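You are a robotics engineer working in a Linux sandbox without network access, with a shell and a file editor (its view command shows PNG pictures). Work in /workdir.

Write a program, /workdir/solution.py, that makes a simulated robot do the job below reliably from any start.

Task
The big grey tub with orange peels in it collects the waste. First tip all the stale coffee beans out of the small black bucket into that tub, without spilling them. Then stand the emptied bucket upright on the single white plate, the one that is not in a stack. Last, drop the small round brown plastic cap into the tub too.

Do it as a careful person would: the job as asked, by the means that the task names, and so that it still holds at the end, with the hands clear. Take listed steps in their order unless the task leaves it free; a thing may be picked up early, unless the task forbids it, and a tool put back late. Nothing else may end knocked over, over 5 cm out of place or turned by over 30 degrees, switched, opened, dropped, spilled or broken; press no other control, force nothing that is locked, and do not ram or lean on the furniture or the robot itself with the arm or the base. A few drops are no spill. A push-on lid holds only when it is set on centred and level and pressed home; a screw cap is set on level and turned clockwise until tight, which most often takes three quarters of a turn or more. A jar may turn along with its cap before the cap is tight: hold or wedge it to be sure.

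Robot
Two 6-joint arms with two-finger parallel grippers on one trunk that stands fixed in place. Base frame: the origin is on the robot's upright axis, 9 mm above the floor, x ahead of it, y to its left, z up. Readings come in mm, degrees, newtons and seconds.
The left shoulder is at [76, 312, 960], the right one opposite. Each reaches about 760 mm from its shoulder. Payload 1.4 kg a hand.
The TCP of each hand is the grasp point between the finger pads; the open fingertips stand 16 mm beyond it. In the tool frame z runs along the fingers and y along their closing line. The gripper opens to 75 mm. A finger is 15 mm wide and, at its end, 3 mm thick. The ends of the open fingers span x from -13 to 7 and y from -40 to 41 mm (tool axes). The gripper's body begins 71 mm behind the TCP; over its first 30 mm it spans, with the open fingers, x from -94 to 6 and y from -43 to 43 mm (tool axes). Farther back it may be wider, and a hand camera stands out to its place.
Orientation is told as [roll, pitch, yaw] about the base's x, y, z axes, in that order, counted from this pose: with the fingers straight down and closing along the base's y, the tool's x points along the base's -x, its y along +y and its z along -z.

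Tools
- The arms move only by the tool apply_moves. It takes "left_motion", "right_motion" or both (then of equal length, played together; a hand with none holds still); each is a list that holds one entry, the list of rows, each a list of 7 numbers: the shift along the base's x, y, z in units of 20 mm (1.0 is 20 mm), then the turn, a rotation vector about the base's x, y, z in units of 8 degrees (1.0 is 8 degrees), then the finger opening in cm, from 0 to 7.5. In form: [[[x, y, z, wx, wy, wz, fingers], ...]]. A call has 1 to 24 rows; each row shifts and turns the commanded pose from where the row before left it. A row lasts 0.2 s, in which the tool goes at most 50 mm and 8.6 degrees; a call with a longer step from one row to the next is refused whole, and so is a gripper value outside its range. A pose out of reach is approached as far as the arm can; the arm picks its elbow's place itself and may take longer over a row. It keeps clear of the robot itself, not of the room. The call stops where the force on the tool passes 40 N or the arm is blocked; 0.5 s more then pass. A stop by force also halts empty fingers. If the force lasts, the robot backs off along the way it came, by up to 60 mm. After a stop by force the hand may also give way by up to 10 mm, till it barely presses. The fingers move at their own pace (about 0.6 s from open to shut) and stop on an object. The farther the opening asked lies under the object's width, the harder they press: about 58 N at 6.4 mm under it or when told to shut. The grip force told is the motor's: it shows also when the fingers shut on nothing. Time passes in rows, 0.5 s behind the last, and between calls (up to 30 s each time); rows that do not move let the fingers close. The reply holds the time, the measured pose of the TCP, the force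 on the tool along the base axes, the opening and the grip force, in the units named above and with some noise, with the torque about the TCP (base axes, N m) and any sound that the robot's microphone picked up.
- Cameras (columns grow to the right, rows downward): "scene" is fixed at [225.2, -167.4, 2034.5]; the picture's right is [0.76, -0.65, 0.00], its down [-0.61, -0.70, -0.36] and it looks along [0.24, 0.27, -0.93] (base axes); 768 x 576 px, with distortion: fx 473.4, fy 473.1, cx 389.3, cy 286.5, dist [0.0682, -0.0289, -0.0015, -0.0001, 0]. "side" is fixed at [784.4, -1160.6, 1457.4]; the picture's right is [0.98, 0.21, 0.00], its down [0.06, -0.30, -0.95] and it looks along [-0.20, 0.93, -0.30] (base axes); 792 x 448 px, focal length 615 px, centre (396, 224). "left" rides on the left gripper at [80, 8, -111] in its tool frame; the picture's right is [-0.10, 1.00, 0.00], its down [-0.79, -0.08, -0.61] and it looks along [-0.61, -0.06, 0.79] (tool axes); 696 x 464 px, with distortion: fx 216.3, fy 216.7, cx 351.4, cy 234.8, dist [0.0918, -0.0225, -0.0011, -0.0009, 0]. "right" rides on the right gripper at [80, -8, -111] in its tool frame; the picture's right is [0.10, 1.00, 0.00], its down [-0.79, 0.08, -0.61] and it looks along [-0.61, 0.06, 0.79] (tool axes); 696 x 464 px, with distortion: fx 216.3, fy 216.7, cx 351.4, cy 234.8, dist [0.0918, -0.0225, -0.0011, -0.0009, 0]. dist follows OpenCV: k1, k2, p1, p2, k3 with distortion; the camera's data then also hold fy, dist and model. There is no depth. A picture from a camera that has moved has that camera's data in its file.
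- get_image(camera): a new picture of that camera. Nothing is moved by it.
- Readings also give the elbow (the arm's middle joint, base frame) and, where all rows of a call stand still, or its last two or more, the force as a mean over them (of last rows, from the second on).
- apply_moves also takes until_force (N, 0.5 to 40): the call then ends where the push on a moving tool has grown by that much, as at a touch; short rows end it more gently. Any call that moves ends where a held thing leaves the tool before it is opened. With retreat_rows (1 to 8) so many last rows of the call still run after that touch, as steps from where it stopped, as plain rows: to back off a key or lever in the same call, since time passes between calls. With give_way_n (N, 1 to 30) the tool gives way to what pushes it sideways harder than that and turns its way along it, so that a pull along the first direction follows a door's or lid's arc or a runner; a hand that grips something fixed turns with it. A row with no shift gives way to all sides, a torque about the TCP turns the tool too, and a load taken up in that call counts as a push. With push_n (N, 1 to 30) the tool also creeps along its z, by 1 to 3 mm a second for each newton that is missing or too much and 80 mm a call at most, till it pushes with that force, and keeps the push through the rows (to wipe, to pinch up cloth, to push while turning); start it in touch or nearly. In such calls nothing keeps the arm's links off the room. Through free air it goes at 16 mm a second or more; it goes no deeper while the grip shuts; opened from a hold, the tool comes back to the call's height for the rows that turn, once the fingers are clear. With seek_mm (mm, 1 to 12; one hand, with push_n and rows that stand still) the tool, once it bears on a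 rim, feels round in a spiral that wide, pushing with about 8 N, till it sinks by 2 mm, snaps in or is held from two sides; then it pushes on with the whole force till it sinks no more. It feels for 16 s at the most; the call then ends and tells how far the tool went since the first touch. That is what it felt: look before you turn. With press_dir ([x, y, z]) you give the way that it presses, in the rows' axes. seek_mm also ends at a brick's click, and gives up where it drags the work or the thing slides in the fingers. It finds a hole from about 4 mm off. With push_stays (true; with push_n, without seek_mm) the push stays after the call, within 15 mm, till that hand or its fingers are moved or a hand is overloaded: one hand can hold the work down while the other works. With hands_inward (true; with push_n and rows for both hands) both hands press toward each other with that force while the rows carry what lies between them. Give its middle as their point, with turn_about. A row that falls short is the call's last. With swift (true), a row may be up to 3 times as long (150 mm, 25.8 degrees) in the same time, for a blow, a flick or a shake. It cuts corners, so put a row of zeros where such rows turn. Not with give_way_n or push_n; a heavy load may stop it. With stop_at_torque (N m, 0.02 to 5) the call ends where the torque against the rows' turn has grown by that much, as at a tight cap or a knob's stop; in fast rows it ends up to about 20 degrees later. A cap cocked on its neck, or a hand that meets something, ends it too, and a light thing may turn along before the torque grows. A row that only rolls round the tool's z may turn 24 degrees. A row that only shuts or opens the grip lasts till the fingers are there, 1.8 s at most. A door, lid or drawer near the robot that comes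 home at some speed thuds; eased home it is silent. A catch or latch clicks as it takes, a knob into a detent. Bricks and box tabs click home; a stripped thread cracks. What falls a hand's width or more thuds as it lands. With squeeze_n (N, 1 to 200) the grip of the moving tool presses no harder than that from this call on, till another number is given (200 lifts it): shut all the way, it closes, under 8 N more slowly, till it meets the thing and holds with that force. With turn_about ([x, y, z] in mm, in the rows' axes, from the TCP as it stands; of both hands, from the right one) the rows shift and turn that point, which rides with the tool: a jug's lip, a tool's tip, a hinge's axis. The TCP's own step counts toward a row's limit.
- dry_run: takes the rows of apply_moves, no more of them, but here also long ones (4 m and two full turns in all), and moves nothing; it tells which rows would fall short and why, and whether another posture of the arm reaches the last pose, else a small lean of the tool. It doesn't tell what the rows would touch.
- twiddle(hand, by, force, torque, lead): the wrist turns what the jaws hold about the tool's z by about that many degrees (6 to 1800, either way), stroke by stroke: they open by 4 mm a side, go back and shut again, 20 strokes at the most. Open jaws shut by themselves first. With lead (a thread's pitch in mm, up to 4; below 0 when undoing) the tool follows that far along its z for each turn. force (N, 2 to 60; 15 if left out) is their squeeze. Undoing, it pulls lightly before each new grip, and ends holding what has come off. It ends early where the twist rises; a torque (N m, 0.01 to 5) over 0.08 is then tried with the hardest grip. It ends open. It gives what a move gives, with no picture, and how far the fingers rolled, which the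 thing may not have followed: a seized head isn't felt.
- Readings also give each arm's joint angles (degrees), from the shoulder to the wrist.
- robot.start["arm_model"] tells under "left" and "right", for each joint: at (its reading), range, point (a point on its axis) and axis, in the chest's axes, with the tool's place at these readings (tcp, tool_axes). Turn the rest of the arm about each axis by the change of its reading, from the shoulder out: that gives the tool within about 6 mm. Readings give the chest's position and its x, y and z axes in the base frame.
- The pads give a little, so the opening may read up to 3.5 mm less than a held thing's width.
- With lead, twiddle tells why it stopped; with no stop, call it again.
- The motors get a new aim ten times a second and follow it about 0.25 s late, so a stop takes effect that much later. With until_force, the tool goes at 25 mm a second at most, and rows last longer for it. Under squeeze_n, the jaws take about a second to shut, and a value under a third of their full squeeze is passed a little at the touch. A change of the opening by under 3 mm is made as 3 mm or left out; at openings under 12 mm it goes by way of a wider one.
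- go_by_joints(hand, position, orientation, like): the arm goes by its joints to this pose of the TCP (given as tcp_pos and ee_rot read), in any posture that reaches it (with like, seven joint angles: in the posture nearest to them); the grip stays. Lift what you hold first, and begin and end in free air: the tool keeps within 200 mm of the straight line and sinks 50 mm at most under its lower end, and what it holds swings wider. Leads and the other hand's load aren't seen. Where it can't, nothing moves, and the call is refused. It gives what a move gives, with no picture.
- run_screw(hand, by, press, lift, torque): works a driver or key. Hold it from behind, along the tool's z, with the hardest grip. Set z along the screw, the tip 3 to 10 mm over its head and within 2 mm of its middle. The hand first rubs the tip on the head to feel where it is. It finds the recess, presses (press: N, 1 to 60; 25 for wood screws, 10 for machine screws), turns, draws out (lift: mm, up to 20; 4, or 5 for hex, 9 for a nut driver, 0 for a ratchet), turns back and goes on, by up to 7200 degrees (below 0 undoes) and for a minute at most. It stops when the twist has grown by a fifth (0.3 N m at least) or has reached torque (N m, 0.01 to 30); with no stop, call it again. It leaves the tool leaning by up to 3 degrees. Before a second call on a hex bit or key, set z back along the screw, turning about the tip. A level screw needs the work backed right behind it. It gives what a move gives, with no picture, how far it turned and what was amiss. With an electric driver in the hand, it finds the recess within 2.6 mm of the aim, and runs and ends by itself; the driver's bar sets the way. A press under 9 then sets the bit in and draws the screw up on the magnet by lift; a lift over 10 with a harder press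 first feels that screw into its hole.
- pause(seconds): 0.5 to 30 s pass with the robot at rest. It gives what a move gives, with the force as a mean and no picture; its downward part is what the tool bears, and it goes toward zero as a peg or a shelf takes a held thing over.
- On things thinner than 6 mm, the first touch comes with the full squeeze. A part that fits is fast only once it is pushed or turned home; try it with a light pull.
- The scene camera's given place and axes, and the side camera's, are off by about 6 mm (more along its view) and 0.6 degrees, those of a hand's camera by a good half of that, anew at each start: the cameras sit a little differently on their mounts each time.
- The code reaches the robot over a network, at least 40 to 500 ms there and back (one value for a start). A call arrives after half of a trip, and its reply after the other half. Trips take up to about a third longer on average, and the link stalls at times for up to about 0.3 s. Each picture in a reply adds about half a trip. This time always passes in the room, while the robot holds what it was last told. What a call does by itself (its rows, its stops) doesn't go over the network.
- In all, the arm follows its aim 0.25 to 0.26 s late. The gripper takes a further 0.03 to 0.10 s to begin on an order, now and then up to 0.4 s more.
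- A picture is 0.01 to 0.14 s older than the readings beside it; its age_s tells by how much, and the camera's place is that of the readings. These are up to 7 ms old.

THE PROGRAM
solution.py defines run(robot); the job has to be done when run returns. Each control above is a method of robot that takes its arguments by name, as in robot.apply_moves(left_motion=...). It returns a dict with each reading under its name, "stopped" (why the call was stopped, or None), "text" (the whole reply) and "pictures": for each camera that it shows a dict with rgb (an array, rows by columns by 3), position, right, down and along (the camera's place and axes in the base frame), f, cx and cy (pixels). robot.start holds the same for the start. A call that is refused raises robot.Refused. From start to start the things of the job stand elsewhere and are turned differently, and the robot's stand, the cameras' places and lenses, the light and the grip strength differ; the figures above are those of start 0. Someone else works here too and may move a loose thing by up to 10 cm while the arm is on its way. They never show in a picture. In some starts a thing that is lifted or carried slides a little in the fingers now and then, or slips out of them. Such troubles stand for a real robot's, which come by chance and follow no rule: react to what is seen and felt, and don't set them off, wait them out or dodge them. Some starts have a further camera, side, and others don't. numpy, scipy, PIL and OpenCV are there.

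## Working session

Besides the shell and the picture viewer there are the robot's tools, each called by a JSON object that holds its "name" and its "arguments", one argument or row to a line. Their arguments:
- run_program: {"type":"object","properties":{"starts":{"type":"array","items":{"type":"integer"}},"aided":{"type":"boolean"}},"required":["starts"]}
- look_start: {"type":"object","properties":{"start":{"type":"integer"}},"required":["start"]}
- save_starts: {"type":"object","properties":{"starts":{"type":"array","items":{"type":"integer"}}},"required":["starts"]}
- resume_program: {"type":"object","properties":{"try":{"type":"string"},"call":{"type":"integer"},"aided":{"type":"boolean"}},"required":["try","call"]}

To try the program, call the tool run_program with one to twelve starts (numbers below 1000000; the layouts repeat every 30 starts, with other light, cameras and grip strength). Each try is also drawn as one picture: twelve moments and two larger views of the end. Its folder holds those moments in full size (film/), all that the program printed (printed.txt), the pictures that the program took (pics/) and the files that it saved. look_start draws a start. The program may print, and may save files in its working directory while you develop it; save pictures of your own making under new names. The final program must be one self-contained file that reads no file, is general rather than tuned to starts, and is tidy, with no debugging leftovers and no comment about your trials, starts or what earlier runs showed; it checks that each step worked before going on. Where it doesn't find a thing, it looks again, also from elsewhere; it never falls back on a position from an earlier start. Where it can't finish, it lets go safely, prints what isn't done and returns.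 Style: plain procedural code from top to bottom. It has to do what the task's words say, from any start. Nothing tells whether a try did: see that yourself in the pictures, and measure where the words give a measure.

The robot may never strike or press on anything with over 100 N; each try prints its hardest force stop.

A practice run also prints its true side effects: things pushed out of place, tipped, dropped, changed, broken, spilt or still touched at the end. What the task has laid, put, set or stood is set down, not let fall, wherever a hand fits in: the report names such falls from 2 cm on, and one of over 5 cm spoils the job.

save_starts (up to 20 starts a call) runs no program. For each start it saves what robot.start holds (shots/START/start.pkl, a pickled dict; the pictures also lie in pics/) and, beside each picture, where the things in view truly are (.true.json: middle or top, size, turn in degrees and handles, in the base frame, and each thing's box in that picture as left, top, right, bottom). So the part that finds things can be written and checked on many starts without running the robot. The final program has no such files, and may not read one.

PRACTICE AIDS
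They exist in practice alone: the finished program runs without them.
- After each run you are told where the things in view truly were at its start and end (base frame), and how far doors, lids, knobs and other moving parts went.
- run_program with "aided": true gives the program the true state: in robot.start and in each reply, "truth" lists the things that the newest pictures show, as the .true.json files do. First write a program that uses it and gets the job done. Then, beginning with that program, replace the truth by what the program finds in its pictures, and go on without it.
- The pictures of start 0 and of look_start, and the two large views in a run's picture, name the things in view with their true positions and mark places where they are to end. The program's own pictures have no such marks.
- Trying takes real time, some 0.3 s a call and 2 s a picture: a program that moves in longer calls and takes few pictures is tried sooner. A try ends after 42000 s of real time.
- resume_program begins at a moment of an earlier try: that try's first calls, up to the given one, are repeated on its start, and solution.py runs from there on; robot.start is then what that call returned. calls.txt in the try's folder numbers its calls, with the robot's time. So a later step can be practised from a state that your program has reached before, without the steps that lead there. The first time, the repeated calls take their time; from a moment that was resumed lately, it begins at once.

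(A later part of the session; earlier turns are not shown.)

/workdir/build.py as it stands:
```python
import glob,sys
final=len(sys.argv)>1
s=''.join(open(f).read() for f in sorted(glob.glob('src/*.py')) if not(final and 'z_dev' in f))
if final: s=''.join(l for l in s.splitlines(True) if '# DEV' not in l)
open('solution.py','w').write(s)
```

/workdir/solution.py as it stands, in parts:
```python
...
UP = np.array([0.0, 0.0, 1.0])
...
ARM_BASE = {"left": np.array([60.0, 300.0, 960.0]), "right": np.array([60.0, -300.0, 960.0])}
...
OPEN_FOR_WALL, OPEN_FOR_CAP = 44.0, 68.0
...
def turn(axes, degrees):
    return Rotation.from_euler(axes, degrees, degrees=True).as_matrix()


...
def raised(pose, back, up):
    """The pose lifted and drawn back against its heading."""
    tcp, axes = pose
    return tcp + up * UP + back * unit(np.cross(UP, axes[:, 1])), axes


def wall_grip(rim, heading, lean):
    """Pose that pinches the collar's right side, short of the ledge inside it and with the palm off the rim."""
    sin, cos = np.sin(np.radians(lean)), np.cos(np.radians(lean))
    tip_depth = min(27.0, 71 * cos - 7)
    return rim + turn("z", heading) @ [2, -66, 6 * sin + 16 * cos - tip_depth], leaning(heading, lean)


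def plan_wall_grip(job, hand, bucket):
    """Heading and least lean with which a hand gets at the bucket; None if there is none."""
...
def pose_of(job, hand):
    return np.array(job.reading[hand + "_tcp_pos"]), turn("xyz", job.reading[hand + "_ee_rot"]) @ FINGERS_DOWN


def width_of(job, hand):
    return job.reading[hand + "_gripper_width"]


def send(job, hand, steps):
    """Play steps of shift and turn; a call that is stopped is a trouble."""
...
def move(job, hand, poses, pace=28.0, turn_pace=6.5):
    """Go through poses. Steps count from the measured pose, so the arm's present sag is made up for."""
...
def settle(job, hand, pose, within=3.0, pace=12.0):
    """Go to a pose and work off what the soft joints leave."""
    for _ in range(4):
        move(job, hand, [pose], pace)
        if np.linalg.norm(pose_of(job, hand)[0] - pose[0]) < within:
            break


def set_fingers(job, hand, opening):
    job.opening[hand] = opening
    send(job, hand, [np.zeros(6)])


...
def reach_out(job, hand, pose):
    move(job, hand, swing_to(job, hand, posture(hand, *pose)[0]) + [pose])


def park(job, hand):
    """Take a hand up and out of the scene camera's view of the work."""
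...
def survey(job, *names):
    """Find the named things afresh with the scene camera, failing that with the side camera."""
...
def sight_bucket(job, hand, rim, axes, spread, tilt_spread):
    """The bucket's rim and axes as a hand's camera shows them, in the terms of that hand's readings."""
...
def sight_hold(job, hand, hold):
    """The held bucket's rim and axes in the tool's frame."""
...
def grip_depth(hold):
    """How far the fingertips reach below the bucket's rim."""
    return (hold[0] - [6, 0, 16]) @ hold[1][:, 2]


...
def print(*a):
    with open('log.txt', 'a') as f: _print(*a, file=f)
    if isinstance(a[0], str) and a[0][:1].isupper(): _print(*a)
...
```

```bash
cd /workdir && python3 t_plan.py 2>&1 | tail -40; cat util.py sheet.py; nproc; free -g
```

```text
0 L -28 54 R 60 -> 50 [-58. -20.] direct False tip 0 136 -86 True cap left -33 20 [-30.  -2.  93.] 0.0
1 L -25 54 R 66 -> 54 [-61. -40.] direct False tip 0 136 -81 True cap left 2 30 [-30.  -3.  69.] 0.0
2 L -39 66 R 50 -> 50 [0. 0.] direct False tip -80 138 -72 True cap left -10 40 [-30.   5. 137.] 0.1
3 L -25 57 R 72 -> 50 [-101.  -54.] direct False tip 0 137 -80 False cap left -30 20 [-30.  -3. 116.] 0.0
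4 L -40 54 R 45 -> 45 [0. 0.] direct False tip -20 136 -82 True cap left -11 35 [-30.   3. 116.] 0.1
5 L -45 54 R 50 -> 50 [-8.  2.] direct False tip 0 136 -57 True cap left -19 30 [-30.  -5.  93.] 0.0
6 L -41 54 R 57 -> 50 [-42. -28.] direct False tip -20 136 -82 True cap left -19 25 [-30.  -1. 116.] 0.1
7 L -26 60 R 50 -> 50 [ -8. -15.] direct False tip 0 138 -67 True cap left -13 30 [-30.   3.  69.] 0.0
8 L -49 63 R 50 -> 50 [0. 0.] direct False tip -60 138 -73 True cap left -13 45 [-30.   2. 137.] 0.1
9 L -51 54 R 45 -> 45 [0. 0.] direct False tip -40 136 -84 False cap left -12 50 [-30.   3. 116.] 0.1
10 L -24 54 R 50 -> 50 [ -8. -18.] direct False tip 0 136 -75 True cap left -8 30 [-30.   2.  69.] 0.0
11 L -37 54 R 45 -> 45 [0. 0.] direct False tip 0 136 -68 True cap left -14 30 [-30.   0.  93.] 0.0
12 L -38 60 R 50 -> 50 [0. 0.] direct False tip 0 138 -68 True cap left -9 30 [-30.   2.  93.] 0.0
13 L -32 54 R 54 -> 50 [-16. -16.] direct False tip -20 136 -81 True cap left -3 45 [-30.  -1. 116.] 0.1
14 L -31 54 R 45 -> 45 [ -3. -13.] direct False tip 0 136 -56 True cap left -17 30 [-30.   1.  69.] 0.0
15 L -45 57 R 54 -> 50 [-14. -12.] direct False tip -40 137 -78 True cap left -34 25 [-30.  -0. 116.] 0.1
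16 L -42 54 R 45 -> 45 [0. 0.] direct False tip 0 136 -73 True cap left -32 30 [-30.   4.  69.] 0.0
17 L -39 54 R 57 -> 50 [-44. -33.] direct False tip -40 136 -83 False cap left 0 30 [-30.  -2. 116.] 0.1
18 L -39 69 R 50 -> 50 [-16.   3.] direct False tip -20 138 -62 False cap left -9 40 [-30.   3. 116.] 0.1
19 L -46 72 R 57 -> 50 [-35. -26.] direct False tip -20 138 -67 False cap left -38 35 [-30.   3. 116.] 0.1
20 L -36 63 R 54 -> 50 [-29. -14.] direct False tip -40 138 -72 True cap left -41 25 [-30.   4. 116.] 0.1
21 L -27 54 R 60 -> 50 [-64. -22.] direct False tip 0 136 -87 True cap left -34 20 [-30.  -2.  93.] 0.0
Traceback (most recent call last):
  File "/workdir/t_plan.py", line 17, in <module>
    print(s,'L',int(pl[0]),pl[1],'R',pr and pr[1],'->',pr2 and pr2[1],(fp-job.bucket)[:2].round(),'direct',plan_standing(job,'left',hold,P('breakfast plate',124)) is not None,'tip',b,tl[-1],int(gap),ok,'cap',cp[0],int(cp[1]),cp[2],(dr[0]-job.tub['rim']).round(),'%.1f'%(time.time()-t))
                                                                                                                                                                                       ~~^^^^
TypeError: 'NoneType' object is not subscriptable
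import numpy as np,cv2,json,pickle
def loadpic(path):
    c=json.load(open(path.replace('.png','.json')))
    c={k:(np.array(v,float) if isinstance(v,list) else v) for k,v in c.items()}
    c['rgb']=cv2.imread(path)[:,:,::-1].copy()
    return c
def proj(c,P):
    P=np.asarray(P,float)-c['position']
    z=P@c['along'];x=P@c['right']/z;y=P@c['down']/z
    k1,k2,p1,p2,k3=c.get('dist',np.zeros(5));r=x*x+y*y
    g=1+k1*r+k2*r*r
    return np.stack([c['cx']+c['f']*(x*g+2*p1*x*y+p2*(r+2*x*x)),c['cy']+c.get('fy',c['f'])*(y*g+p1*(r+2*y*y)+2*p2*x*y)],-1)
def gam(c,g=0.6): return (255*(c/255.)**g).astype(np.uint8)
import sys,glob,cv2,numpy as np,os
from util import gam
# usage: sheet.py run pattern cols scale [from to]
run,pat,cols,sc=sys.argv[1],sys.argv[2],int(sys.argv[3]),float(sys.argv[4])
f=sorted(glob.glob(f'runs/{run}*/pics/*{pat}.png'))
if len(sys.argv)>5: f=[f[i] for i in eval(sys.argv[5]) if i<len(f)]
ims=[]
for x in f:
    im=cv2.resize(gam(cv2.imread(x),0.65),None,fx=sc,fy=sc,interpolation=cv2.INTER_AREA)
    if pat in('left','right'): im=im[::-1,::-1].copy()
    cv2.putText(im,os.path.basename(x)[:3],(5,22),0,.8,(0,0,255),2);ims.append(im)
while len(ims)%cols: ims.append(ims[0]*0)
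cv2.imwrite(f'v/{pat}.jpg',np.vstack([np.hstack(ims[i:i+cols]) for i in range(0,len(ims),cols)]))
2
               total        used        free      shared  buff/cache   available
Mem:               3           0           3           0           0           3
Swap:              0           0           0
```

{"name": "run_program", "arguments": {
  "starts": [0,6],
  "aided": true
}}

```text
start 0: the program ran to its end; ended at 121 s after 78 calls; force stops 0; side effects: none; picture: runs/006_start0/film.png
truly, at the start (base frame, mm): table bin middle [611.0, 59.0, 930.0], turned 104.0 degrees; bussing tub middle [620.0, 341.0, 951.0], turned 179.0 degrees; breakfast plate middle [512.0, -237.0, 882.0], turned 86.0 degrees; lid middle [436.0, 53.0, 880.0], turned 89.0 degrees; squeezed orange peel middle [525.0, 352.0, 889.0], turned -101.0 degrees; clean bench fourth drawer middle [541.0, -572.0, 738.0], slid to 0.0 (shut 0.0, open 350.0); water-spotted glass middle [694.0, -288.0, 915.0], turned 89.0 degrees; clean bench third drawer middle [548.0, -22.0, 738.0], slid to 0.0 (shut 0.0, open 350.0); juice glass middle [696.0, -198.0, 915.0], turned 89.0 degrees; glass polisher switch middle [666.0, -534.0, 930.0], turned to -11.0 degrees (shut -11.0, open 11.0); squeezed orange peel middle [619.0, 321.0, 889.0], turned -141.0 degrees; clean bench second drawer middle [555.0, 528.0, 738.0], slid to 0.0 (shut 0.0, open 350.0)
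truly, at the end (base frame, mm): table bin middle [577.0, 27.0, 930.0], turned 56.0 degrees; bussing tub middle [620.0, 341.0, 951.0], turned 179.0 degrees; breakfast plate middle [512.0, -237.0, 882.0], turned 86.0 degrees; lid middle [436.0, 53.0, 880.0], turned 89.0 degrees; juice glass middle [696.0, -198.0, 915.0], turned 89.0 degrees; clean bench third drawer middle [548.0, -22.0, 738.0], slid to 0.0 (shut 0.0, open 350.0); water-spotted glass middle [796.0, -199.0, 915.0], turned 89.0 degrees; water-spotted glass middle [694.0, -288.0, 915.0], turned 89.0 degrees; water-spotted glass middle [794.0, -289.0, 915.0], turned 89.0 degrees; squeezed orange peel middle [619.0, 321.0, 889.0], turned -141.0 degrees; squeezed orange peel middle [525.0, 352.0, 889.0], turned -101.0 degrees; squeezed orange peel middle [715.0, 350.0, 889.0], turned 179.0 degrees
truly, parts that move: clean bench fourth drawer slides from 0 (shut) to 350 (open) mm: 0 at the start, 0 to 0 on the way, 0 at the end; clean bench third drawer slides from 0 (shut) to 350 (open) mm: 0 at the start, 0 to 0 on the way, 0 at the end; glass polisher switch turns from -11 (shut) to 11 (open) degrees: -11 at the start, -11 to -11 on the way, -11 at the end; clean bench second drawer slides from 0 (shut) to 350 (open) mm: 0 at the start, 0 to 0 on the way, 0 at the end
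Not done: the fingers do not shut cleanly on the bucket's wall

start 6: the program ran to its end; ended at 51 s after 31 calls; force stops 0; side effects: none; picture: runs/006_start6/film.png
truly, at the start (base frame, mm): table bin middle [626.0, 18.0, 938.0], turned 23.0 degrees; bussing tub middle [638.0, 321.0, 959.0], turned -179.0 degrees; breakfast plate middle [515.0, -233.0, 891.0], turned 132.0 degrees; lid middle [464.0, 27.0, 888.0], turned 91.0 degrees; squeezed orange peel middle [543.0, 329.0, 898.0], turned -99.0 degrees; clean bench third drawer middle [578.0, -46.0, 746.0], slid to 0.0 (shut 0.0, open 350.0); water-spotted glass middle [733.0, -307.0, 923.0], turned 91.0 degrees; clean bench fourth drawer middle [588.0, -596.0, 746.0], slid to 0.0 (shut 0.0, open 350.0); juice glass middle [731.0, -217.0, 923.0], turned 91.0 degrees; clean bench second drawer middle [568.0, 504.0, 746.0], slid to 0.0 (shut 0.0, open 350.0)
truly, at the end (base frame, mm): table bin middle [635.0, 11.0, 938.0], turned 17.0 degrees; bussing tub middle [638.0, 321.0, 959.0], turned -179.0 degrees; breakfast plate middle [515.0, -233.0, 891.0], turned 132.0 degrees; lid middle [464.0, 27.0, 888.0], turned 91.0 degrees; juice glass middle [731.0, -217.0, 923.0], turned 91.0 degrees; clean bench third drawer middle [578.0, -46.0, 746.0], slid to 0.0 (shut 0.0, open 350.0); water-spotted glass middle [831.0, -215.0, 923.0], turned 91.0 degrees; water-spotted glass middle [733.0, -307.0, 923.0], turned 91.0 degrees; squeezed orange peel middle [639.0, 301.0, 898.0], turned -139.0 degrees; water-spotted glass middle [833.0, -305.0, 923.0], turned 91.0 degrees; squeezed orange peel middle [543.0, 329.0, 898.0], turned -99.0 degrees; squeezed orange peel middle [733.0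, 332.0, 898.0], turned -179.0 degrees
truly, parts that move: clean bench third drawer slides from 0 (shut) to 350 (open) mm: 0 at the start, 0 to 0 on the way, 0 at the end; clean bench fourth drawer slides from 0 (shut) to 350 (open) mm: 0 at the start, 0 to 0 on the way, 0 at the end; clean bench second drawer slides from 0 (shut) to 350 (open) mm: 0 at the start, 0 to 0 on the way, 0 at the end
Not done: the fingers do not shut cleanly on the bucket's wall
```

```bash
cd /workdir && cut -c1-210 runs/006_start0/log.txt
```

```text
  !! 1.6 left hand out of reach, approached as far as the arm can row 2 (row 2: joint 4 at its end (1 is at the shoulder); short by 20.0 mm and 4.0 degrees)
  mv 1.6 left [ 237.4  459.5 1047.1] err [  2.8   2.2 -42.9] [-5.9  6.2 -0.2] F [-0.6, 0.7, -2.1] w 44.1 [-36  -1  90  88  90 -36]
  mv 4.8 left [ 240.2  511.6 1163.2] err [ 0.2 -2.9  3.2] [0.6 0.3 0.4] F [1.1, 1.2, 3.1] w 44.1 [-49 -21  88  64  92   1]
  !! 7.0 right hand out of reach, approached as far as the arm can row 8 (row 8: joint 4 at its end (1 is at the shoulder); short by 17.0 mm and 1.0 degrees)
  mv 7.0 right [ 295.6 -302.2 1071.2] err [  0.6   0.1 -18.8] [ 0.1  1.2 -0.1] F [-1.5, 0.3, -3.3] w 44.1 [ 0 -4 86 87 90  0]
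  mv 10.9 right [ 238.9 -513.6 1161.3] err [-1.1  0.9  1.3] [-0.1 -0.  -0.1] F [0.7, -0.2, 2.8] w 44.1 [-50 -21  89  64  90   0]
  pic scene ([611.0, 59.0, 930.0], 0, [871.0, 989.0]) ([436.0, 53.0, 880.0], 0, [871.0, 889.0])
found tub {'rim': array([ 623.,  344., 1040.]), 'yaw': np.float64(-1.5)} [('tub', 0.75)]
found bucket [612.  64. 998.] [('tub', 0.75), ('bucket', 0.77)]
found plate [ 510. -232.  902.] [('bucket', 0.77), ('plate', 0.92)]
found cap [436.   58.  892.6] [('cap', 0.31), ('cap2', 0.03)]
plan left (np.float64(-28.148462985306647), 54)
  mv 20.8 left [ 509.7   48.1 1111. ] err [-2.4  5.5  0.7] [-0.1  0.4 -0.5] F [-6.4, 4.1, -3.7] w 44.1 [29 20 66 41 90  1]
  pic left ([611.0, 59.0, 930.0], 0, [871.0, 989.0]) ([436.0, 53.0, 880.0], 0, [871.0, 889.0])
fit 1 bucket left [619.3  59.5 984.1] moved [  7.3  -4.5 -13.9] tilt [ 0.  -1.3] match 0.84
  mv 23.8 left [ 568.9   12.9 1026.8] err [1.  0.8 0.5] [ 0.2 -0.2  0.6] F [2.5, -0.7, 1.4] w 44.1 [30 33 66 27 92  1]
  pic left ([611.0, 59.0, 930.0], 0, [871.0, 989.0]) ([436.0, 53.0, 880.0], 0, [871.0, 889.0])
fit 2 bucket left [620.8  56.3 986.8] moved [ 1.5 -3.1  2.7] tilt [ 0.1 -1.2] match 0.78
  mv 26.6 left [590.2  -2.6 979.1] err [-1.2  0.2  1. ] [-0.   0.1  0.2] F [-0.1, 0.1, 0.2] w 44.1 [30 40 65 21 92  1]
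  pic left ([611.0, 59.0, 930.0], 0, [871.0, 989.0]) ([436.0, 53.0, 880.0], 0, [871.0, 889.0])
fit 3 bucket left [621.8  55.5 987.2] moved [ 1.  -0.9  0.4] tilt [ 1.2 -1.3] match 0.82
  mv 28.3 left [592.1  -3.8 974.1] err [-0.3 -0.1 -0.3] [-0.   0.1  0.2] F [-5.4, 2.9, -2.2] w 44.1 [30 41 65 20 92  1]
  pic left ([616.0, 53.0, 930.0], 0, [871.0, 989.0]) ([436.0, 53.0, 880.0], 0, [871.0, 889.0])
fit 4 bucket left [626.7  49.  986.9] moved [ 4.9 -6.5 -0.3] tilt [ 1.2 -1.5] match 0.84
  mv 32.5 left [600.4 -11.1 980. ] err [ 3.1 -0.9  1.8] [-0.4 -0.8 -0.1] F [-11.5, 7.1, -3.2] w 43.9 [30 43 60 22 92  1]
  mv 33.4 left [598.7 -11.6 978.5] err [ 1.4 -1.4  0.3] [-0.2 -0.3 -0.1] F [-4.5, 3.3, -0.7] w 43.9 [30 43 60 22 92  1]
  mv 35.9 left [591.7  -8.7 988.4] err [ -6.7   2.  -15.1] [ 0.9  2.7 -0.1] F [-12.0, 8.4, -6.4] w 4.4 [30 44 54 30 92  2]
  mv 37.2 left [597.1 -12.  998.2] err [-1.3 -1.3 -5.3] [0.2 1.3 0. ] F [-11.3, 7.1, -5.9] w 4.4 [30 44 52 30 92  2]
  pic left ([622.0, 41.0, 948.0], 1, [887.0, 1010.0]) ([436.0, 53.0, 880.0], 0, [871.0, 889.0])
fit 5 bucket left [ 633.6   39.  1006.6] moved [ 8.  -8.7 -0. ] tilt [ 1.4 -0.5] match 0.78
hold left [-12.   62.1   1.4] up [-81.  -0. -58.] depth 23.0 w 4.4
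  mv 40.6 left [ 607.   -14.7 1165.1] err [  9.9  -2.7 -17.1] [0.7 1.7 0.2] F [11.9, -6.8, 3.8] w 4.2 [30 32 55 13 92  1]
  pic left ([652.0, 24.0, 1117.0], 26, [1022.0, 1213.0]) ([436.0, 53.0, 880.0], 0, [871.0, 889.0])
fit 6 bucket left [ 640.5   37.  1173.4] moved [ 1.2 -1.5 -2.7] tilt [-21.  12.] match 0.77
hold left [-9.6 61.3  3.7] up [-81.   1. -58.] depth 20.3 w 4.2
  mv 45.1 left [ 634.8  276.3 1227.1] err [-5.2 -1.1 17.1] [ 2.1 -1.1  1.8] F [-9.3, 0.2, -8.8] w 4.2 [  4  20  63  16 103  28]
  pic scene ([649.0, 313.0, 1162.0], 39, [1060.0, 1264.0]) ([436.0, 53.0, 880.0], 0, [871.0, 889.0])
  mv 47.7 left [ 651.9  295.1 1190.7] err [-1.4 -1.6 -2.2] [1.3 1.  1.1] F [-5.8, -0.2, -5.0] w 4.2 [  3  23  63  19 112  59]
  mv 51.1 left [ 651.1  324.2 1169.1] err [  5.5   1.2 -11.1] [0.8 2.2 1.4] F [3.3, -0.2, -0.2] w 4.2 [  3  19  83   1 122  88]
  pic scene ([686.0, 301.0, 1102.0], 79, [997.0, 1206.0]) ([436.0, 53.0, 880.0], 0, [871.0, 889.0])
  pic side ([686.0, 301.0, 1102.0], 79, [997.0, 1206.0]) ([436.0, 53.0, 880.0], 0, [871.0, 889.0])
  mv 54.5 left [ 630.7  338.5 1173.9] err [ 3.4  1.5 -1.2] [0.7 0.6 1.5] F [0.1, 0.2, -1.4] w 4.2 [  4  16 100 -25 130 102]
  pic scene ([689.0, 313.0, 1130.0], 102, [1022.0, 1238.0]) ([436.0, 53.0, 880.0], 0, [871.0, 889.0])
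  pic side ([689.0, 313.0, 1130.0], 102, [1022.0, 1238.0]) ([436.0, 53.0, 880.0], 0, [871.0, 889.0])
  mv 57.5 left [ 603.8  340.6 1203.7] err [-3.9  1.6 23.4] [-0.1 -3.  -0. ] F [1.3, 0.4, 1.1] w 4.0 [  6  19 106 -57 140 104]
  pic scene ([675.0, 322.0, 1191.0], 125, [1077.0, 1305.0]) ([436.0, 53.0, 880.0], 0, [871.0, 889.0])
  pic side ([675.0, 322.0, 1191.0], 125, [1077.0, 1304.0]) ([436.0, 53.0, 880.0], 0, [871.0, 889.0])
  mv 60.1 left [ 592.6  341.9 1223.7] err [ 1.   0.5 -3.1] [0.3 0.2 0.4] F [-5.1, 2.9, -0.3] w 4.0 [  9  26 100 -73 150 103]
  pic scene ([667.0, 332.0, 1232.0], 140, [1123.0, 1342.0]) ([436.0, 53.0, 880.0], 0, [871.0, 889.0])
  pic side ([667.0, 332.0, 1232.0], 140, [1123.0, 1342.0]) ([436.0, 53.0, 880.0], 0, [871.0, 889.0])
  mv 65.7 left [ 636.5  278.  1216. ] err [-3.5  0.6 -4. ] [-3.2  1.6 -0.4] F [-2.3, 1.5, -3.5] w 4.2 [ 2 21 60 20 98 33]
  pic scene ([653.0, 314.0, 1150.0], 42, [1049.0, 1251.0]) ([436.0, 53.0, 880.0], 0, [871.0, 889.0])
  pic left ([653.0, 314.0, 1150.0], 42, [1049.0, 1251.0]) ([436.0, 53.0, 880.0], 0, [871.0, 889.0])
fit 7 bucket left [ 630.5  337.2 1192.3] moved [1.6 2.3 0.1] tilt [-30.7  19.8] match 0.68
hold left [-11.1  62.9   5.4] up [-77.   1. -64.] depth 20.2 w 4.2
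  mv 71.7 left [ 512.6  -19.8 1111.3] err [-2.9 -0.9  8.5] [-1.8  1.  -1.1] F [-0.2, 0.4, -2.1] w 4.2 [32 31 49 46 79 -6]
  mv 73.4 left [ 516.1  -18.5 1013.6] err [ 0.6  0.4 -7.2] [ 0.3  1.1 -0.1] F [8.4, -4.7, 2.0] w 4.2 [33 30 69 32 81 -7]
  mv 74.4 left [ 516.1  -18.5 1014.1] err [ 0.6  0.4 -6.7] [0.8 0.6 0.1] F [3.1, -2.2, 0.4] w 4.2 [33 30 69 32 82 -8]
  mv 75.3 left [ 515.2  -18.8 1022.6] err [-0.3  0.1  1.8] [ 0.3 -0.2 -0. ] F [2.8, -1.3, -1.2] w 4.2 [33 30 70 32 82 -7]
  pic left ([558.0, 23.0, 970.0], 1, [909.0, 1032.0]) ([436.0, 53.0, 880.0], 0, [871.0, 889.0])
fit 8 bucket left [ 566.9   18.9 1027.4] moved [-0.1  0.4 -0.9] tilt [-0.  -0.2] match 0.72
hold left [-10.2  63.1   5.8] up [-77.   1. -64.] depth 19.5 w 4.2
  pic scene ([558.0, 23.0, 970.0], 1, [909.0, 1032.0]) ([436.0, 53.0, 880.0], 0, [871.0, 889.0])
  mv 77.6 left [514.  -19.1 998. ] err [-1.6  0.1  1.4] [-0.1 -0.1 -0.2] F [4.6, -3.0, 1.0] w 4.2 [33 29 76 25 82 -7]
   down 16 1.7 1.1 [4.6, -3.5, 0.8] [0.07, 0.13, 0.03] ([557.0, 23.0, 932.0], 2, [870.0, 994.0])
   down 6 6.8 0.2 [6.0, -3.4, 1.3] [0.02, 0.13, 0.0] ([559.0, 22.0, 931.0], 2, [869.0, 994.0])
   down 6 13.0 0.4 [6.8, -3.8, 3.7] [0.31, 0.25, 0.12] ([561.0, 20.0, 932.0], 3, [868.0, 997.0])
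   opened [ 1.7 -1.8  0.5] ([562.0, 19.0, 930.0], 0, [871.0, 989.0])
  mv 86.4 left [ 458.5   34.8 1118.7] err [ 2.3 -3.3  0.6] [ 0.1 -0.4  0.2] F [-3.2, 1.8, -6.2] w 34.0 [31 13 72 44 81 -9]
  mv 91.9 left [ 237.   516.3 1165. ] err [-3.   1.8  5. ] [ 0.2 -0.1 -0.3] F [0.6, -2.3, -1.3] w 34.0 [-51 -20  88  65  89  -1]
  pic scene ([562.0, 19.0, 930.0], 0, [871.0, 989.0]) ([436.0, 53.0, 880.0], 0, [871.0, 889.0])
found tub {'rim': array([ 623.,  344., 1040.]), 'yaw': np.float64(-1.5)} [('fit', 0.72), ('tub', 0.76)]
found bucket [564.  22. 998.] [('tub', 0.76), ('bucket', 0.76)]
found plate [ 510. -232.  902.] [('bucket', 0.76), ('plate', 0.91)]
found cap [436.   58.  892.6] [('cap', 0.31), ('cap2', 0.04)]
plan right (np.float64(17.574057134572513), 50)
  mv 101.7 right [ 506.4  -65.1 1112.3] err [-3.2 -0.6  1.4] [-0.1 -0.2  0.6] F [-8.3, -5.6, -6.4] w 44.1 [30 21 60 49 99  8]
  pic right ([562.0, 19.0, 930.0], 0, [871.0, 989.0]) ([436.0, 53.0, 880.0], 0, [871.0, 889.0])
fit 9 bucket right [571.2   7.7 968.4] moved [  7.2 -14.3 -29.6] tilt [0.3 3.4] match 0.74
  mv 104.5 right [ 570.6  -62.6 1019. ] err [ 1.4 -0.4  7.7] [ 0.4 -0.7 -0.5] F [3.6, 2.7, 3.2] w 44.1 [27 30 69 30 97  6]
  mv 105.4 right [ 569.9  -62.4 1010. ] err [ 0.7 -0.2 -1.3] [ 0.  -0.1 -0.2] F [2.6, 1.1, 2.8] w 44.1 [27 31 70 29 97  6]
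  pic right ([562.0, 19.0, 930.0], 0, [871.0, 989.0]) ([436.0, 53.0, 880.0], 0, [871.0, 889.0])
fit 10 bucket right [570.7  12.8 974.1] moved [-0.5  5.1  5.7] tilt [2.3 3.9] match 0.70
  mv 108.1 right [590.7 -51.  960.6] err [-1.8 -1.5 -5.4] [-0.6  1.2  0. ] F [-7.9, -3.9, -2.0] w 44.1 [27 38 68 25 97  6]
  mv 109.3 right [595.6 -48.7 966. ] err [3.1 0.8 0. ] [ 0.2 -0.3  0. ] F [4.8, 3.5, 0.6] w 44.1 [27 38 68 23 97  6]
  pic right ([562.0, 19.0, 930.0], 0, [871.0, 989.0]) ([436.0, 53.0, 880.0], 0, [871.0, 889.0])
fit 11 bucket right [572.6  14.8 975.6] moved [1.9 2.  1.5] tilt [2.5 3.8] match 0.66
  mv 111.0 right [595.  -48.1 964.1] err [ 0.6 -0.6  0.6] [ 0.2 -0.3  0.1] F [-8.4, -3.6, -2.1] w 44.1 [27 38 69 23 97  6]
  pic right ([565.0, 18.0, 930.0], 0, [871.0, 989.0]) ([436.0, 53.0, 880.0], 0, [871.0, 889.0])
fit 12 bucket right [574.5  16.  975.2] moved [ 1.9  1.2 -0.4] tilt [2.5 4.1] match 0.67
  mv 115.1 right [596.  -46.3 968.7] err [-0.3 -0.   1.6] [ 0.2 -0.4  0.2] F [-5.1, -3.0, -1.2] w 43.7 [27 39 67 24 97  6]
  pic right ([568.0, 22.0, 930.0], 0, [871.0, 989.0]) ([436.0, 53.0, 880.0], 0, [871.0, 889.0])
fit 13 bucket right [577.2  19.7 975. ] moved [ 2.7  3.7 -0.2] tilt [2.5 3.9] match 0.67
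  mv 118.9 right [599.7 -42.8 972.4] err [ 0.6 -0.2  1.5] [ 0.3 -0.4 -0. ] F [-8.1, -4.2, -2.5] w 43.7 [27 40 64 26 97  6]
  pic right ([577.0, 27.0, 930.0], 0, [871.0, 989.0]) ([436.0, 53.0, 880.0], 0, [871.0, 889.0])
fit 14 bucket right [586.1  25.2 974.6] moved [ 8.9  5.5 -0.4] tilt [2.6 4.1] match 0.66
Not done: the fingers do not shut cleanly on the bucket's wall
```

View /workdir/runs/006_start0/film.png

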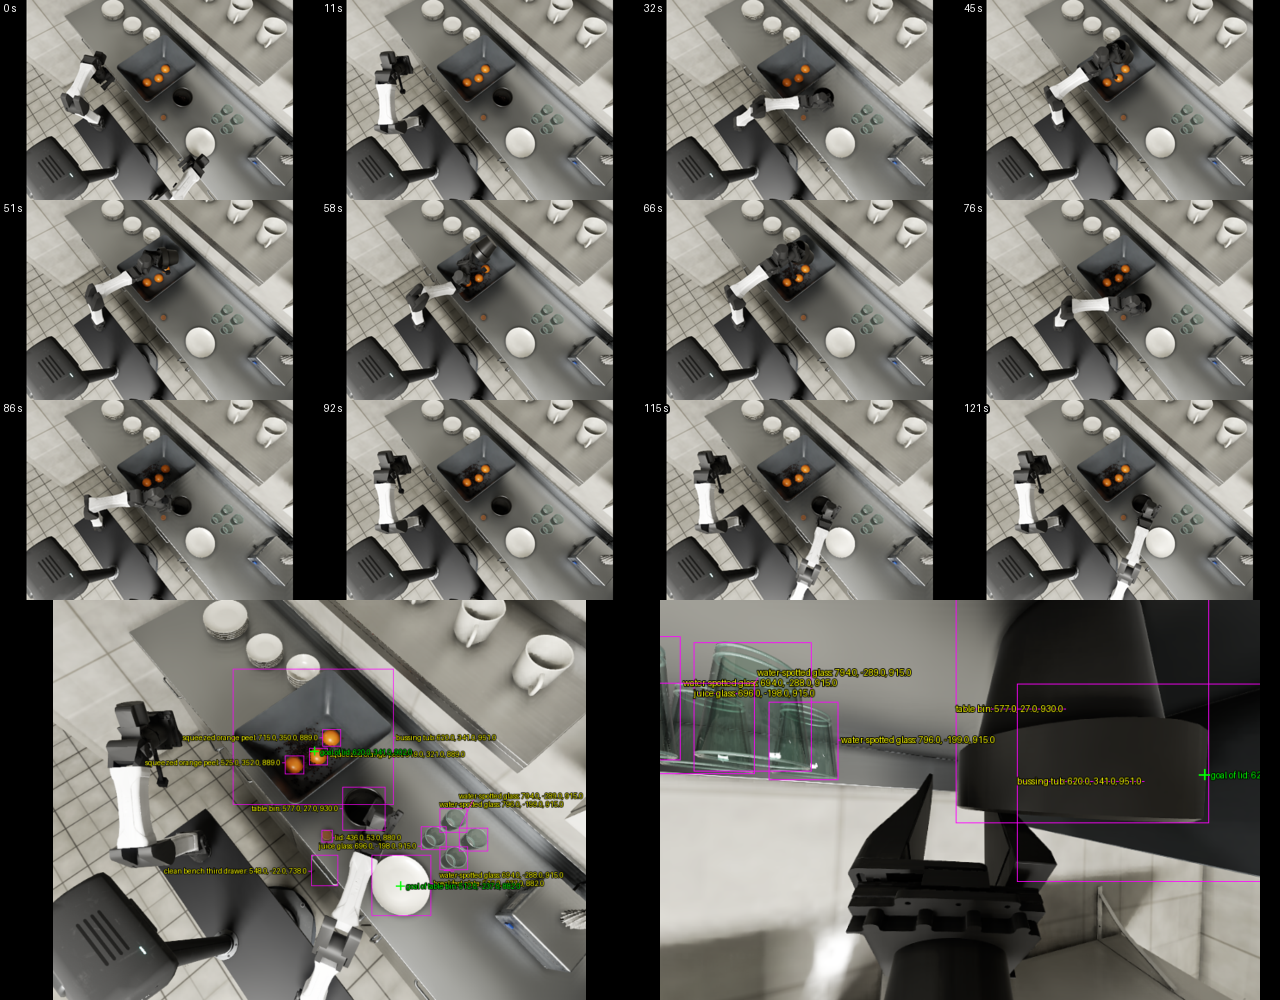

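```bash
cd /workdir && tail -22 runs/006_start0/calls.txt | cut -c1-250; cut -c1-200 runs/006_start6/log.txt | tail -28; ls runs/006_start0 runs/006_start0/film | head -70 | tr '\n' ' '
```

```text
57 92.1 s get_image
58 100.6 s apply_moves
59 101.7 s apply_moves
60 101.8 s get_image
61 104.5 s apply_moves
62 105.4 s apply_moves
63 105.5 s get_image
64 108.1 s apply_moves
65 109.3 s apply_moves
66 109.5 s get_image
67 111.0 s apply_moves
68 112.2 s apply_moves
69 113.4 s apply_moves
70 113.5 s get_image
71 115.1 s apply_moves
72 116.1 s apply_moves
73 117.2 s apply_moves
74 117.4 s get_image
75 118.9 s apply_moves
76 120.0 s apply_moves
77 121.1 s apply_moves
78 121.2 s get_image
found cap [464.   28.  892.6] [('cap', 0.32), ('cap2', 0.03)]
plan left (np.float64(-41.241349652157766), 54)
  mv 21.6 left [ 524.6   23.4 1115.2] err [-1.2  1.6  4.9] [-0.7 -0.4  0.7] F [-9.0, 4.7, -6.7] w 43.9 [28 27 55 44 80 -7]
  pic left ([626.0, 18.0, 938.0], 0, [879.0, 997.0]) ([464.0, 27.0, 888.0], 0, [879.0, 897.0])
fit 1 bucket left [ 635.7    8.3 1015.5] moved [  7.7 -11.7  17.5] tilt [-3.6  1. ] match 0.80
  mv 24.8 left [ 577.1  -25.6 1057.9] err [2.2 0.5 0.1] [ 0.1 -0.2 -0.3] F [-2.2, 0.7, -1.0] w 43.9 [30 46 37 44 81 -7]
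  pic left ([626.0, 18.0, 938.0], 0, [879.0, 997.0]) ([464.0, 27.0, 888.0], 0, [879.0, 897.0])
fit 2 bucket left [ 633.6    9.3 1012.7] moved [-2.1  0.9 -2.8] tilt [-3.5  1. ] match 0.82
  mv 27.8 left [ 589.5  -41.1 1008.5] err [-2.1  0.6  4.5] [ 0.2 -0.2 -0.4] F [-6.1, 4.4, 1.0] w 43.9 [31 48 45 34 82 -6]
  mv 29.0 left [ 591.5  -42.5 1002.4] err [-0.1 -0.8 -1.6] [0.1 0.1 0. ] F [-6.8, 3.3, 0.0] w 43.9 [31 49 45 33 82 -6]
  pic left ([626.0, 18.0, 938.0], 0, [879.0, 997.0]) ([464.0, 27.0, 888.0], 0, [879.0, 897.0])
fit 3 bucket left [ 632.9    9.6 1009.7] moved [-0.7  0.3 -3.1] tilt [-1.   0.7] match 0.63
  mv 31.1 left [591.3 -41.8 989.1] err [ 0.4 -0.4 -7.8] [0.5 0.8 0.1] F [2.7, -1.9, 2.1] w 43.9 [31 49 47 32 82 -6]
  mv 32.2 left [591.2 -41.9 987. ] err [ 0.3 -0.5 -9.9] [0.2 0.7 0.1] F [1.2, -1.2, -0.6] w 43.9 [31 48 48 30 82 -6]
  mv 33.2 left [591.3 -42.  996.1] err [ 0.4 -0.6 -0.8] [-0.   0.3  0.1] F [-2.0, 1.6, -3.0] w 43.9 [31 48 47 31 82 -6]
  pic left ([631.0, 15.0, 938.0], 0, [879.0, 997.0]) ([464.0, 27.0, 888.0], 0, [879.0, 897.0])
fit 4 bucket left [ 636.1    7.4 1012.2] moved [ 3.1 -2.1  2.6] tilt [-2.2  0.8] match 0.76
  mv 38.0 left [ 593.9  -42.8 1023.6] err [-0.2  0.7 20.1] [-1.  -1.8  0.1] F [-11.4, 6.9, -3.6] w 43.9 [31 48 43 34 82 -6]
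  mv 39.2 left [594.  -43.6 999.3] err [-0.1 -0.1 -4.2] [ 0.2  0.5 -0.1] F [3.2, -2.4, 3.3] w 43.9 [31 50 43 34 82 -6]
  mv 40.4 left [594.3 -44.4 997.7] err [ 0.2 -0.9 -5.8] [ 0.2  0.6 -0.1] F [10.5, -6.3, 3.0] w 43.9 [31 50 42 34 82 -6]
  mv 41.5 left [593.7 -43.  997.8] err [-0.4  0.5 -5.7] [0.5 0.8 0.1] F [2.2, -1.1, 0.5] w 43.9 [31 50 42 35 82 -6]
  pic left ([633.0, 15.0, 938.0], 0, [879.0, 997.0]) ([464.0, 27.0, 888.0], 0, [879.0, 897.0])
fit 5 bucket left [ 638.9    7.3 1012.3] moved [ 2.9 -0.1  0. ] tilt [-2.   1.1] match 0.77
  mv 46.7 left [ 595.7  -43.9 1017.2] err [-1.2 -0.3  9.7] [-0.5 -0.8  0. ] F [7.9, -3.7, 3.7] w 44.6 [31 50 39 36 82 -6]
  mv 47.8 left [ 596.4  -43.9 1009.3] err [-0.5 -0.3  1.8] [-0.2 -0.2  0. ] F [10.3, -4.3, 4.3] w 44.6 [31 50 40 36 82 -6]
  pic left ([635.0, 11.0, 938.0], 0, [879.0, 997.0]) ([464.0, 27.0, 888.0], 0, [879.0, 897.0])
fit 6 bucket left [ 642.4    5.5 1011.8] moved [ 3.5 -1.8 -0.4] tilt [-2.   0.9] match 0.74
Not done: the fingers do not shut cleanly on the bucket's wall
runs/006_start0: calls.txt film film.png fit01.jpg fit01.pkl fit02.jpg fit02.pkl fit03.jpg fit03.pkl fit04.jpg fit04.pkl fit05.jpg fit05.pkl fit06.jpg fit06.pkl fit07.jpg fit07.pkl fit08.jpg fit08.pkl fit09.jpg fit09.pkl fit10.jpg fit10.pkl fit11.jpg fit11.pkl fit12.jpg fit12.pkl fit13.jpg fit13.pkl fit14.jpg fit14.pkl log.txt pics printed.txt solution.py  runs/006_start0/film: 00_0s.png 01_11s.png 02_32s.png 03_45s.png 04_51s.png 05_58s.png 06_66s.png 07_76s.png 08_86s.png 09_92s.png 10_115s.png 11_121s.png 
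```

```bash
cd /workdir && cat > fits.py <<'E'
import sys,glob,cv2,numpy as np
run=glob.glob(f'runs/{sys.argv[1]}')[0];idx=eval(sys.argv[2]);cols=int(sys.argv[3]);sc=float(sys.argv[4])
ims=[]
for i in idx:
    im=cv2.imread(f'{run}/fit{i:02d}.jpg')
    if im is None: continue
    im=cv2.resize(im,None,fx=sc,fy=sc,interpolation=cv2.INTER_AREA);cv2.putText(im,str(i),(5,22),0,.8,(0,0,255),2);ims.append(im)
while len(ims)%cols: ims.append(ims[0]*0)
cv2.imwrite('v/fits.jpg',np.vstack([np.hstack(ims[i:i+cols]) for i in range(0,len(ims),cols)]))
E
python3 fits.py 006_start0 "[3,5,11,14]" 2 1
```

```text
(no output)
```

View /workdir/v/fits.jpg

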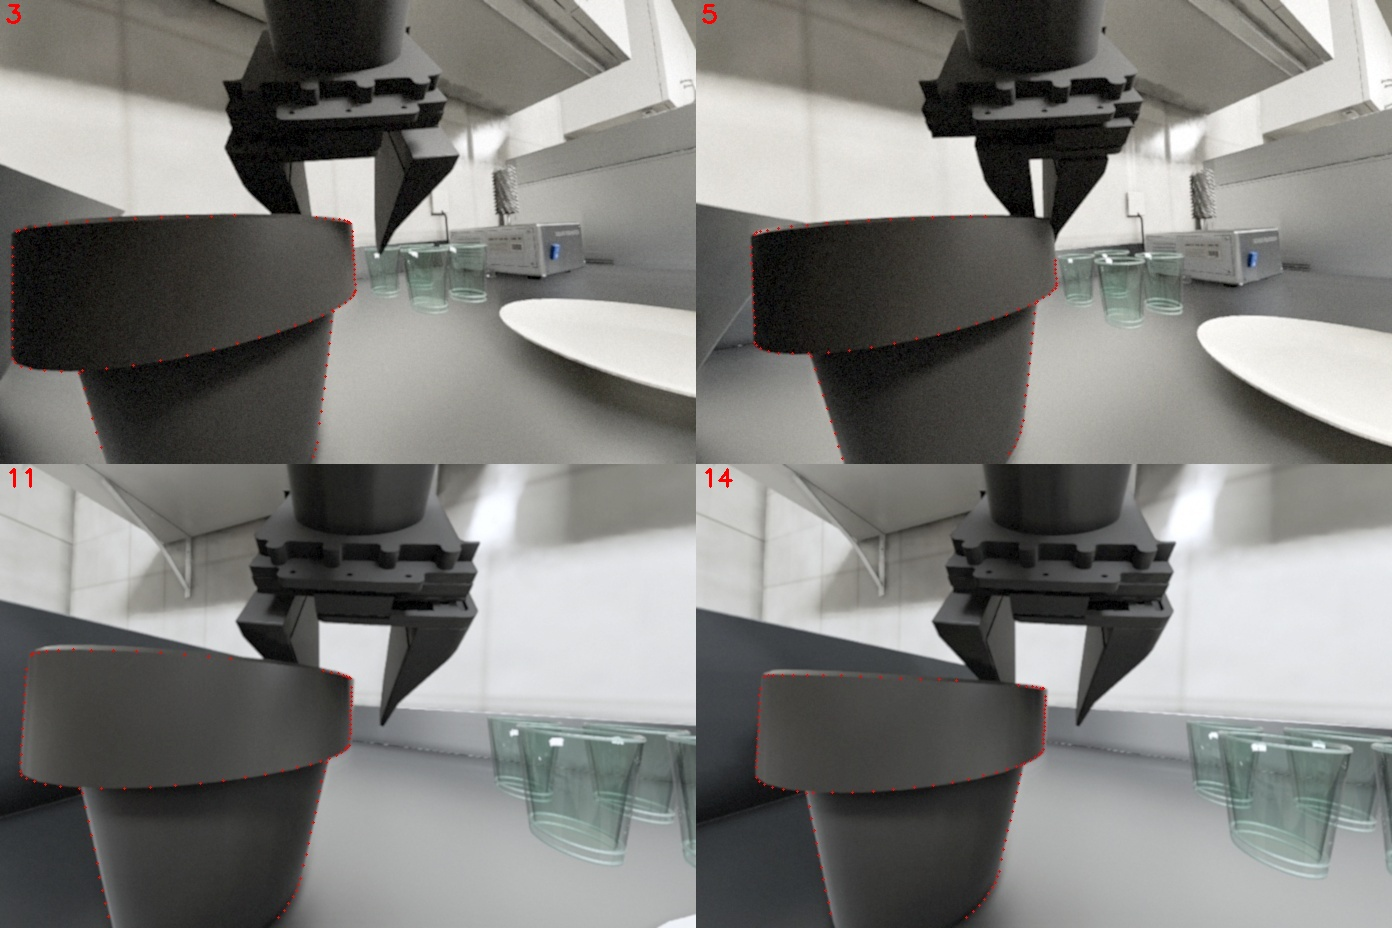

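```bash
cd /workdir && cat > exp3.py <<'E'

def run(robot):
    job = SimpleNamespace(robot=robot, reading=robot.start, hold=None,
                          opening={hand: OPEN_FOR_WALL for hand in ARM_BASE},
                          shift={hand: np.zeros(3) for hand in ARM_BASE})
    for hand in ARM_BASE:
        park(job, hand)
    survey(job, "tub", "bucket", "plate", "cap")
    hand='left'
    plan = plan_wall_grip(job, hand, job.bucket)
    print('Plan',plan)
    rim = job.bucket + job.shift[hand]
    reach_out(job, hand, raised(wall_grip(rim, *plan), 80, 125))
    rim, axes = sight_bucket(job, hand, rim, np.eye(3), 22, 4)
    settle(job, hand, raised(wall_grip(rim, *plan), 25, 55), 6, 20)
    rim, axes = sight_bucket(job, hand, rim, axes, 10, 3)
    H=turn('z',plan[0])
    def T(): 
        t=[t for t in job.last['truth'] if t['name']=='table bin'][0]; return np.array(t['centre']),t['yaw'],t.get('tilt')
    for back,higher,dh in [(0,0,0),(10,0,0),(20,0,0),(0,7,0),(10,7,0),(20,7,0),(10,3,12),(10,3,24),(10,3,-12),(10,12,0),(10,-5,0)]:
        pl=(plan[0]+dh,plan[1]);H=turn('z',pl[0])
        g=raised(wall_grip(rim,*pl),back,higher)
        move(job,hand,[raised(g,0,25)],12);move(job,hand,[raised(g,0,10)],8);move(job,hand,[g],8)
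        rim, axes = sight_bucket(job, hand, rim, axes, 6, 3)
        c0,y0,_=T()
        p0,tool=pose_of(job,hand); hold=(rim-p0)@tool,tool.T@axes
        set_fingers(job,hand,0); w=width_of(job,hand); p1=pose_of(job,hand)[0]
        send(job,hand,[np.append(10*UP,np.zeros(3))]*5)
        h2=sight_hold(job,hand,hold); c1,y1,t1=T(); w2=width_of(job,hand);p2=pose_of(job,hand)[0]
        fw=lambda h: h[0]@np.cross([0,1,0],h[1][:,2])
        print('Pinch',back,higher,dh,'yaw %.0f'%(y0-pl[0]),'ahead %.0f depth %.0f'%(fw(hold),grip_depth(hold)),'w',w,w2,'hand',(p1-p0)@H,'lift %.0f'%(p2-p0)[2],'| ahead %.0f depth %.0f'%(fw(h2),grip_depth(h2)),'tilt',np.degrees((h2[1][:,2]-hold[1][:,2])@tool.T@H)[:2],t1)
        send(job,hand,[np.append(-10*UP,np.zeros(3))]*5)
        set_fingers(job,hand,OPEN_FOR_WALL)
        move(job,hand,[raised(g,20,50)],15)
        rim, axes = sight_bucket(job, hand, rim, axes, 10, 3)
E
python3 build.py && cat exp3.py >> solution.py
```

```text
(no output)
```

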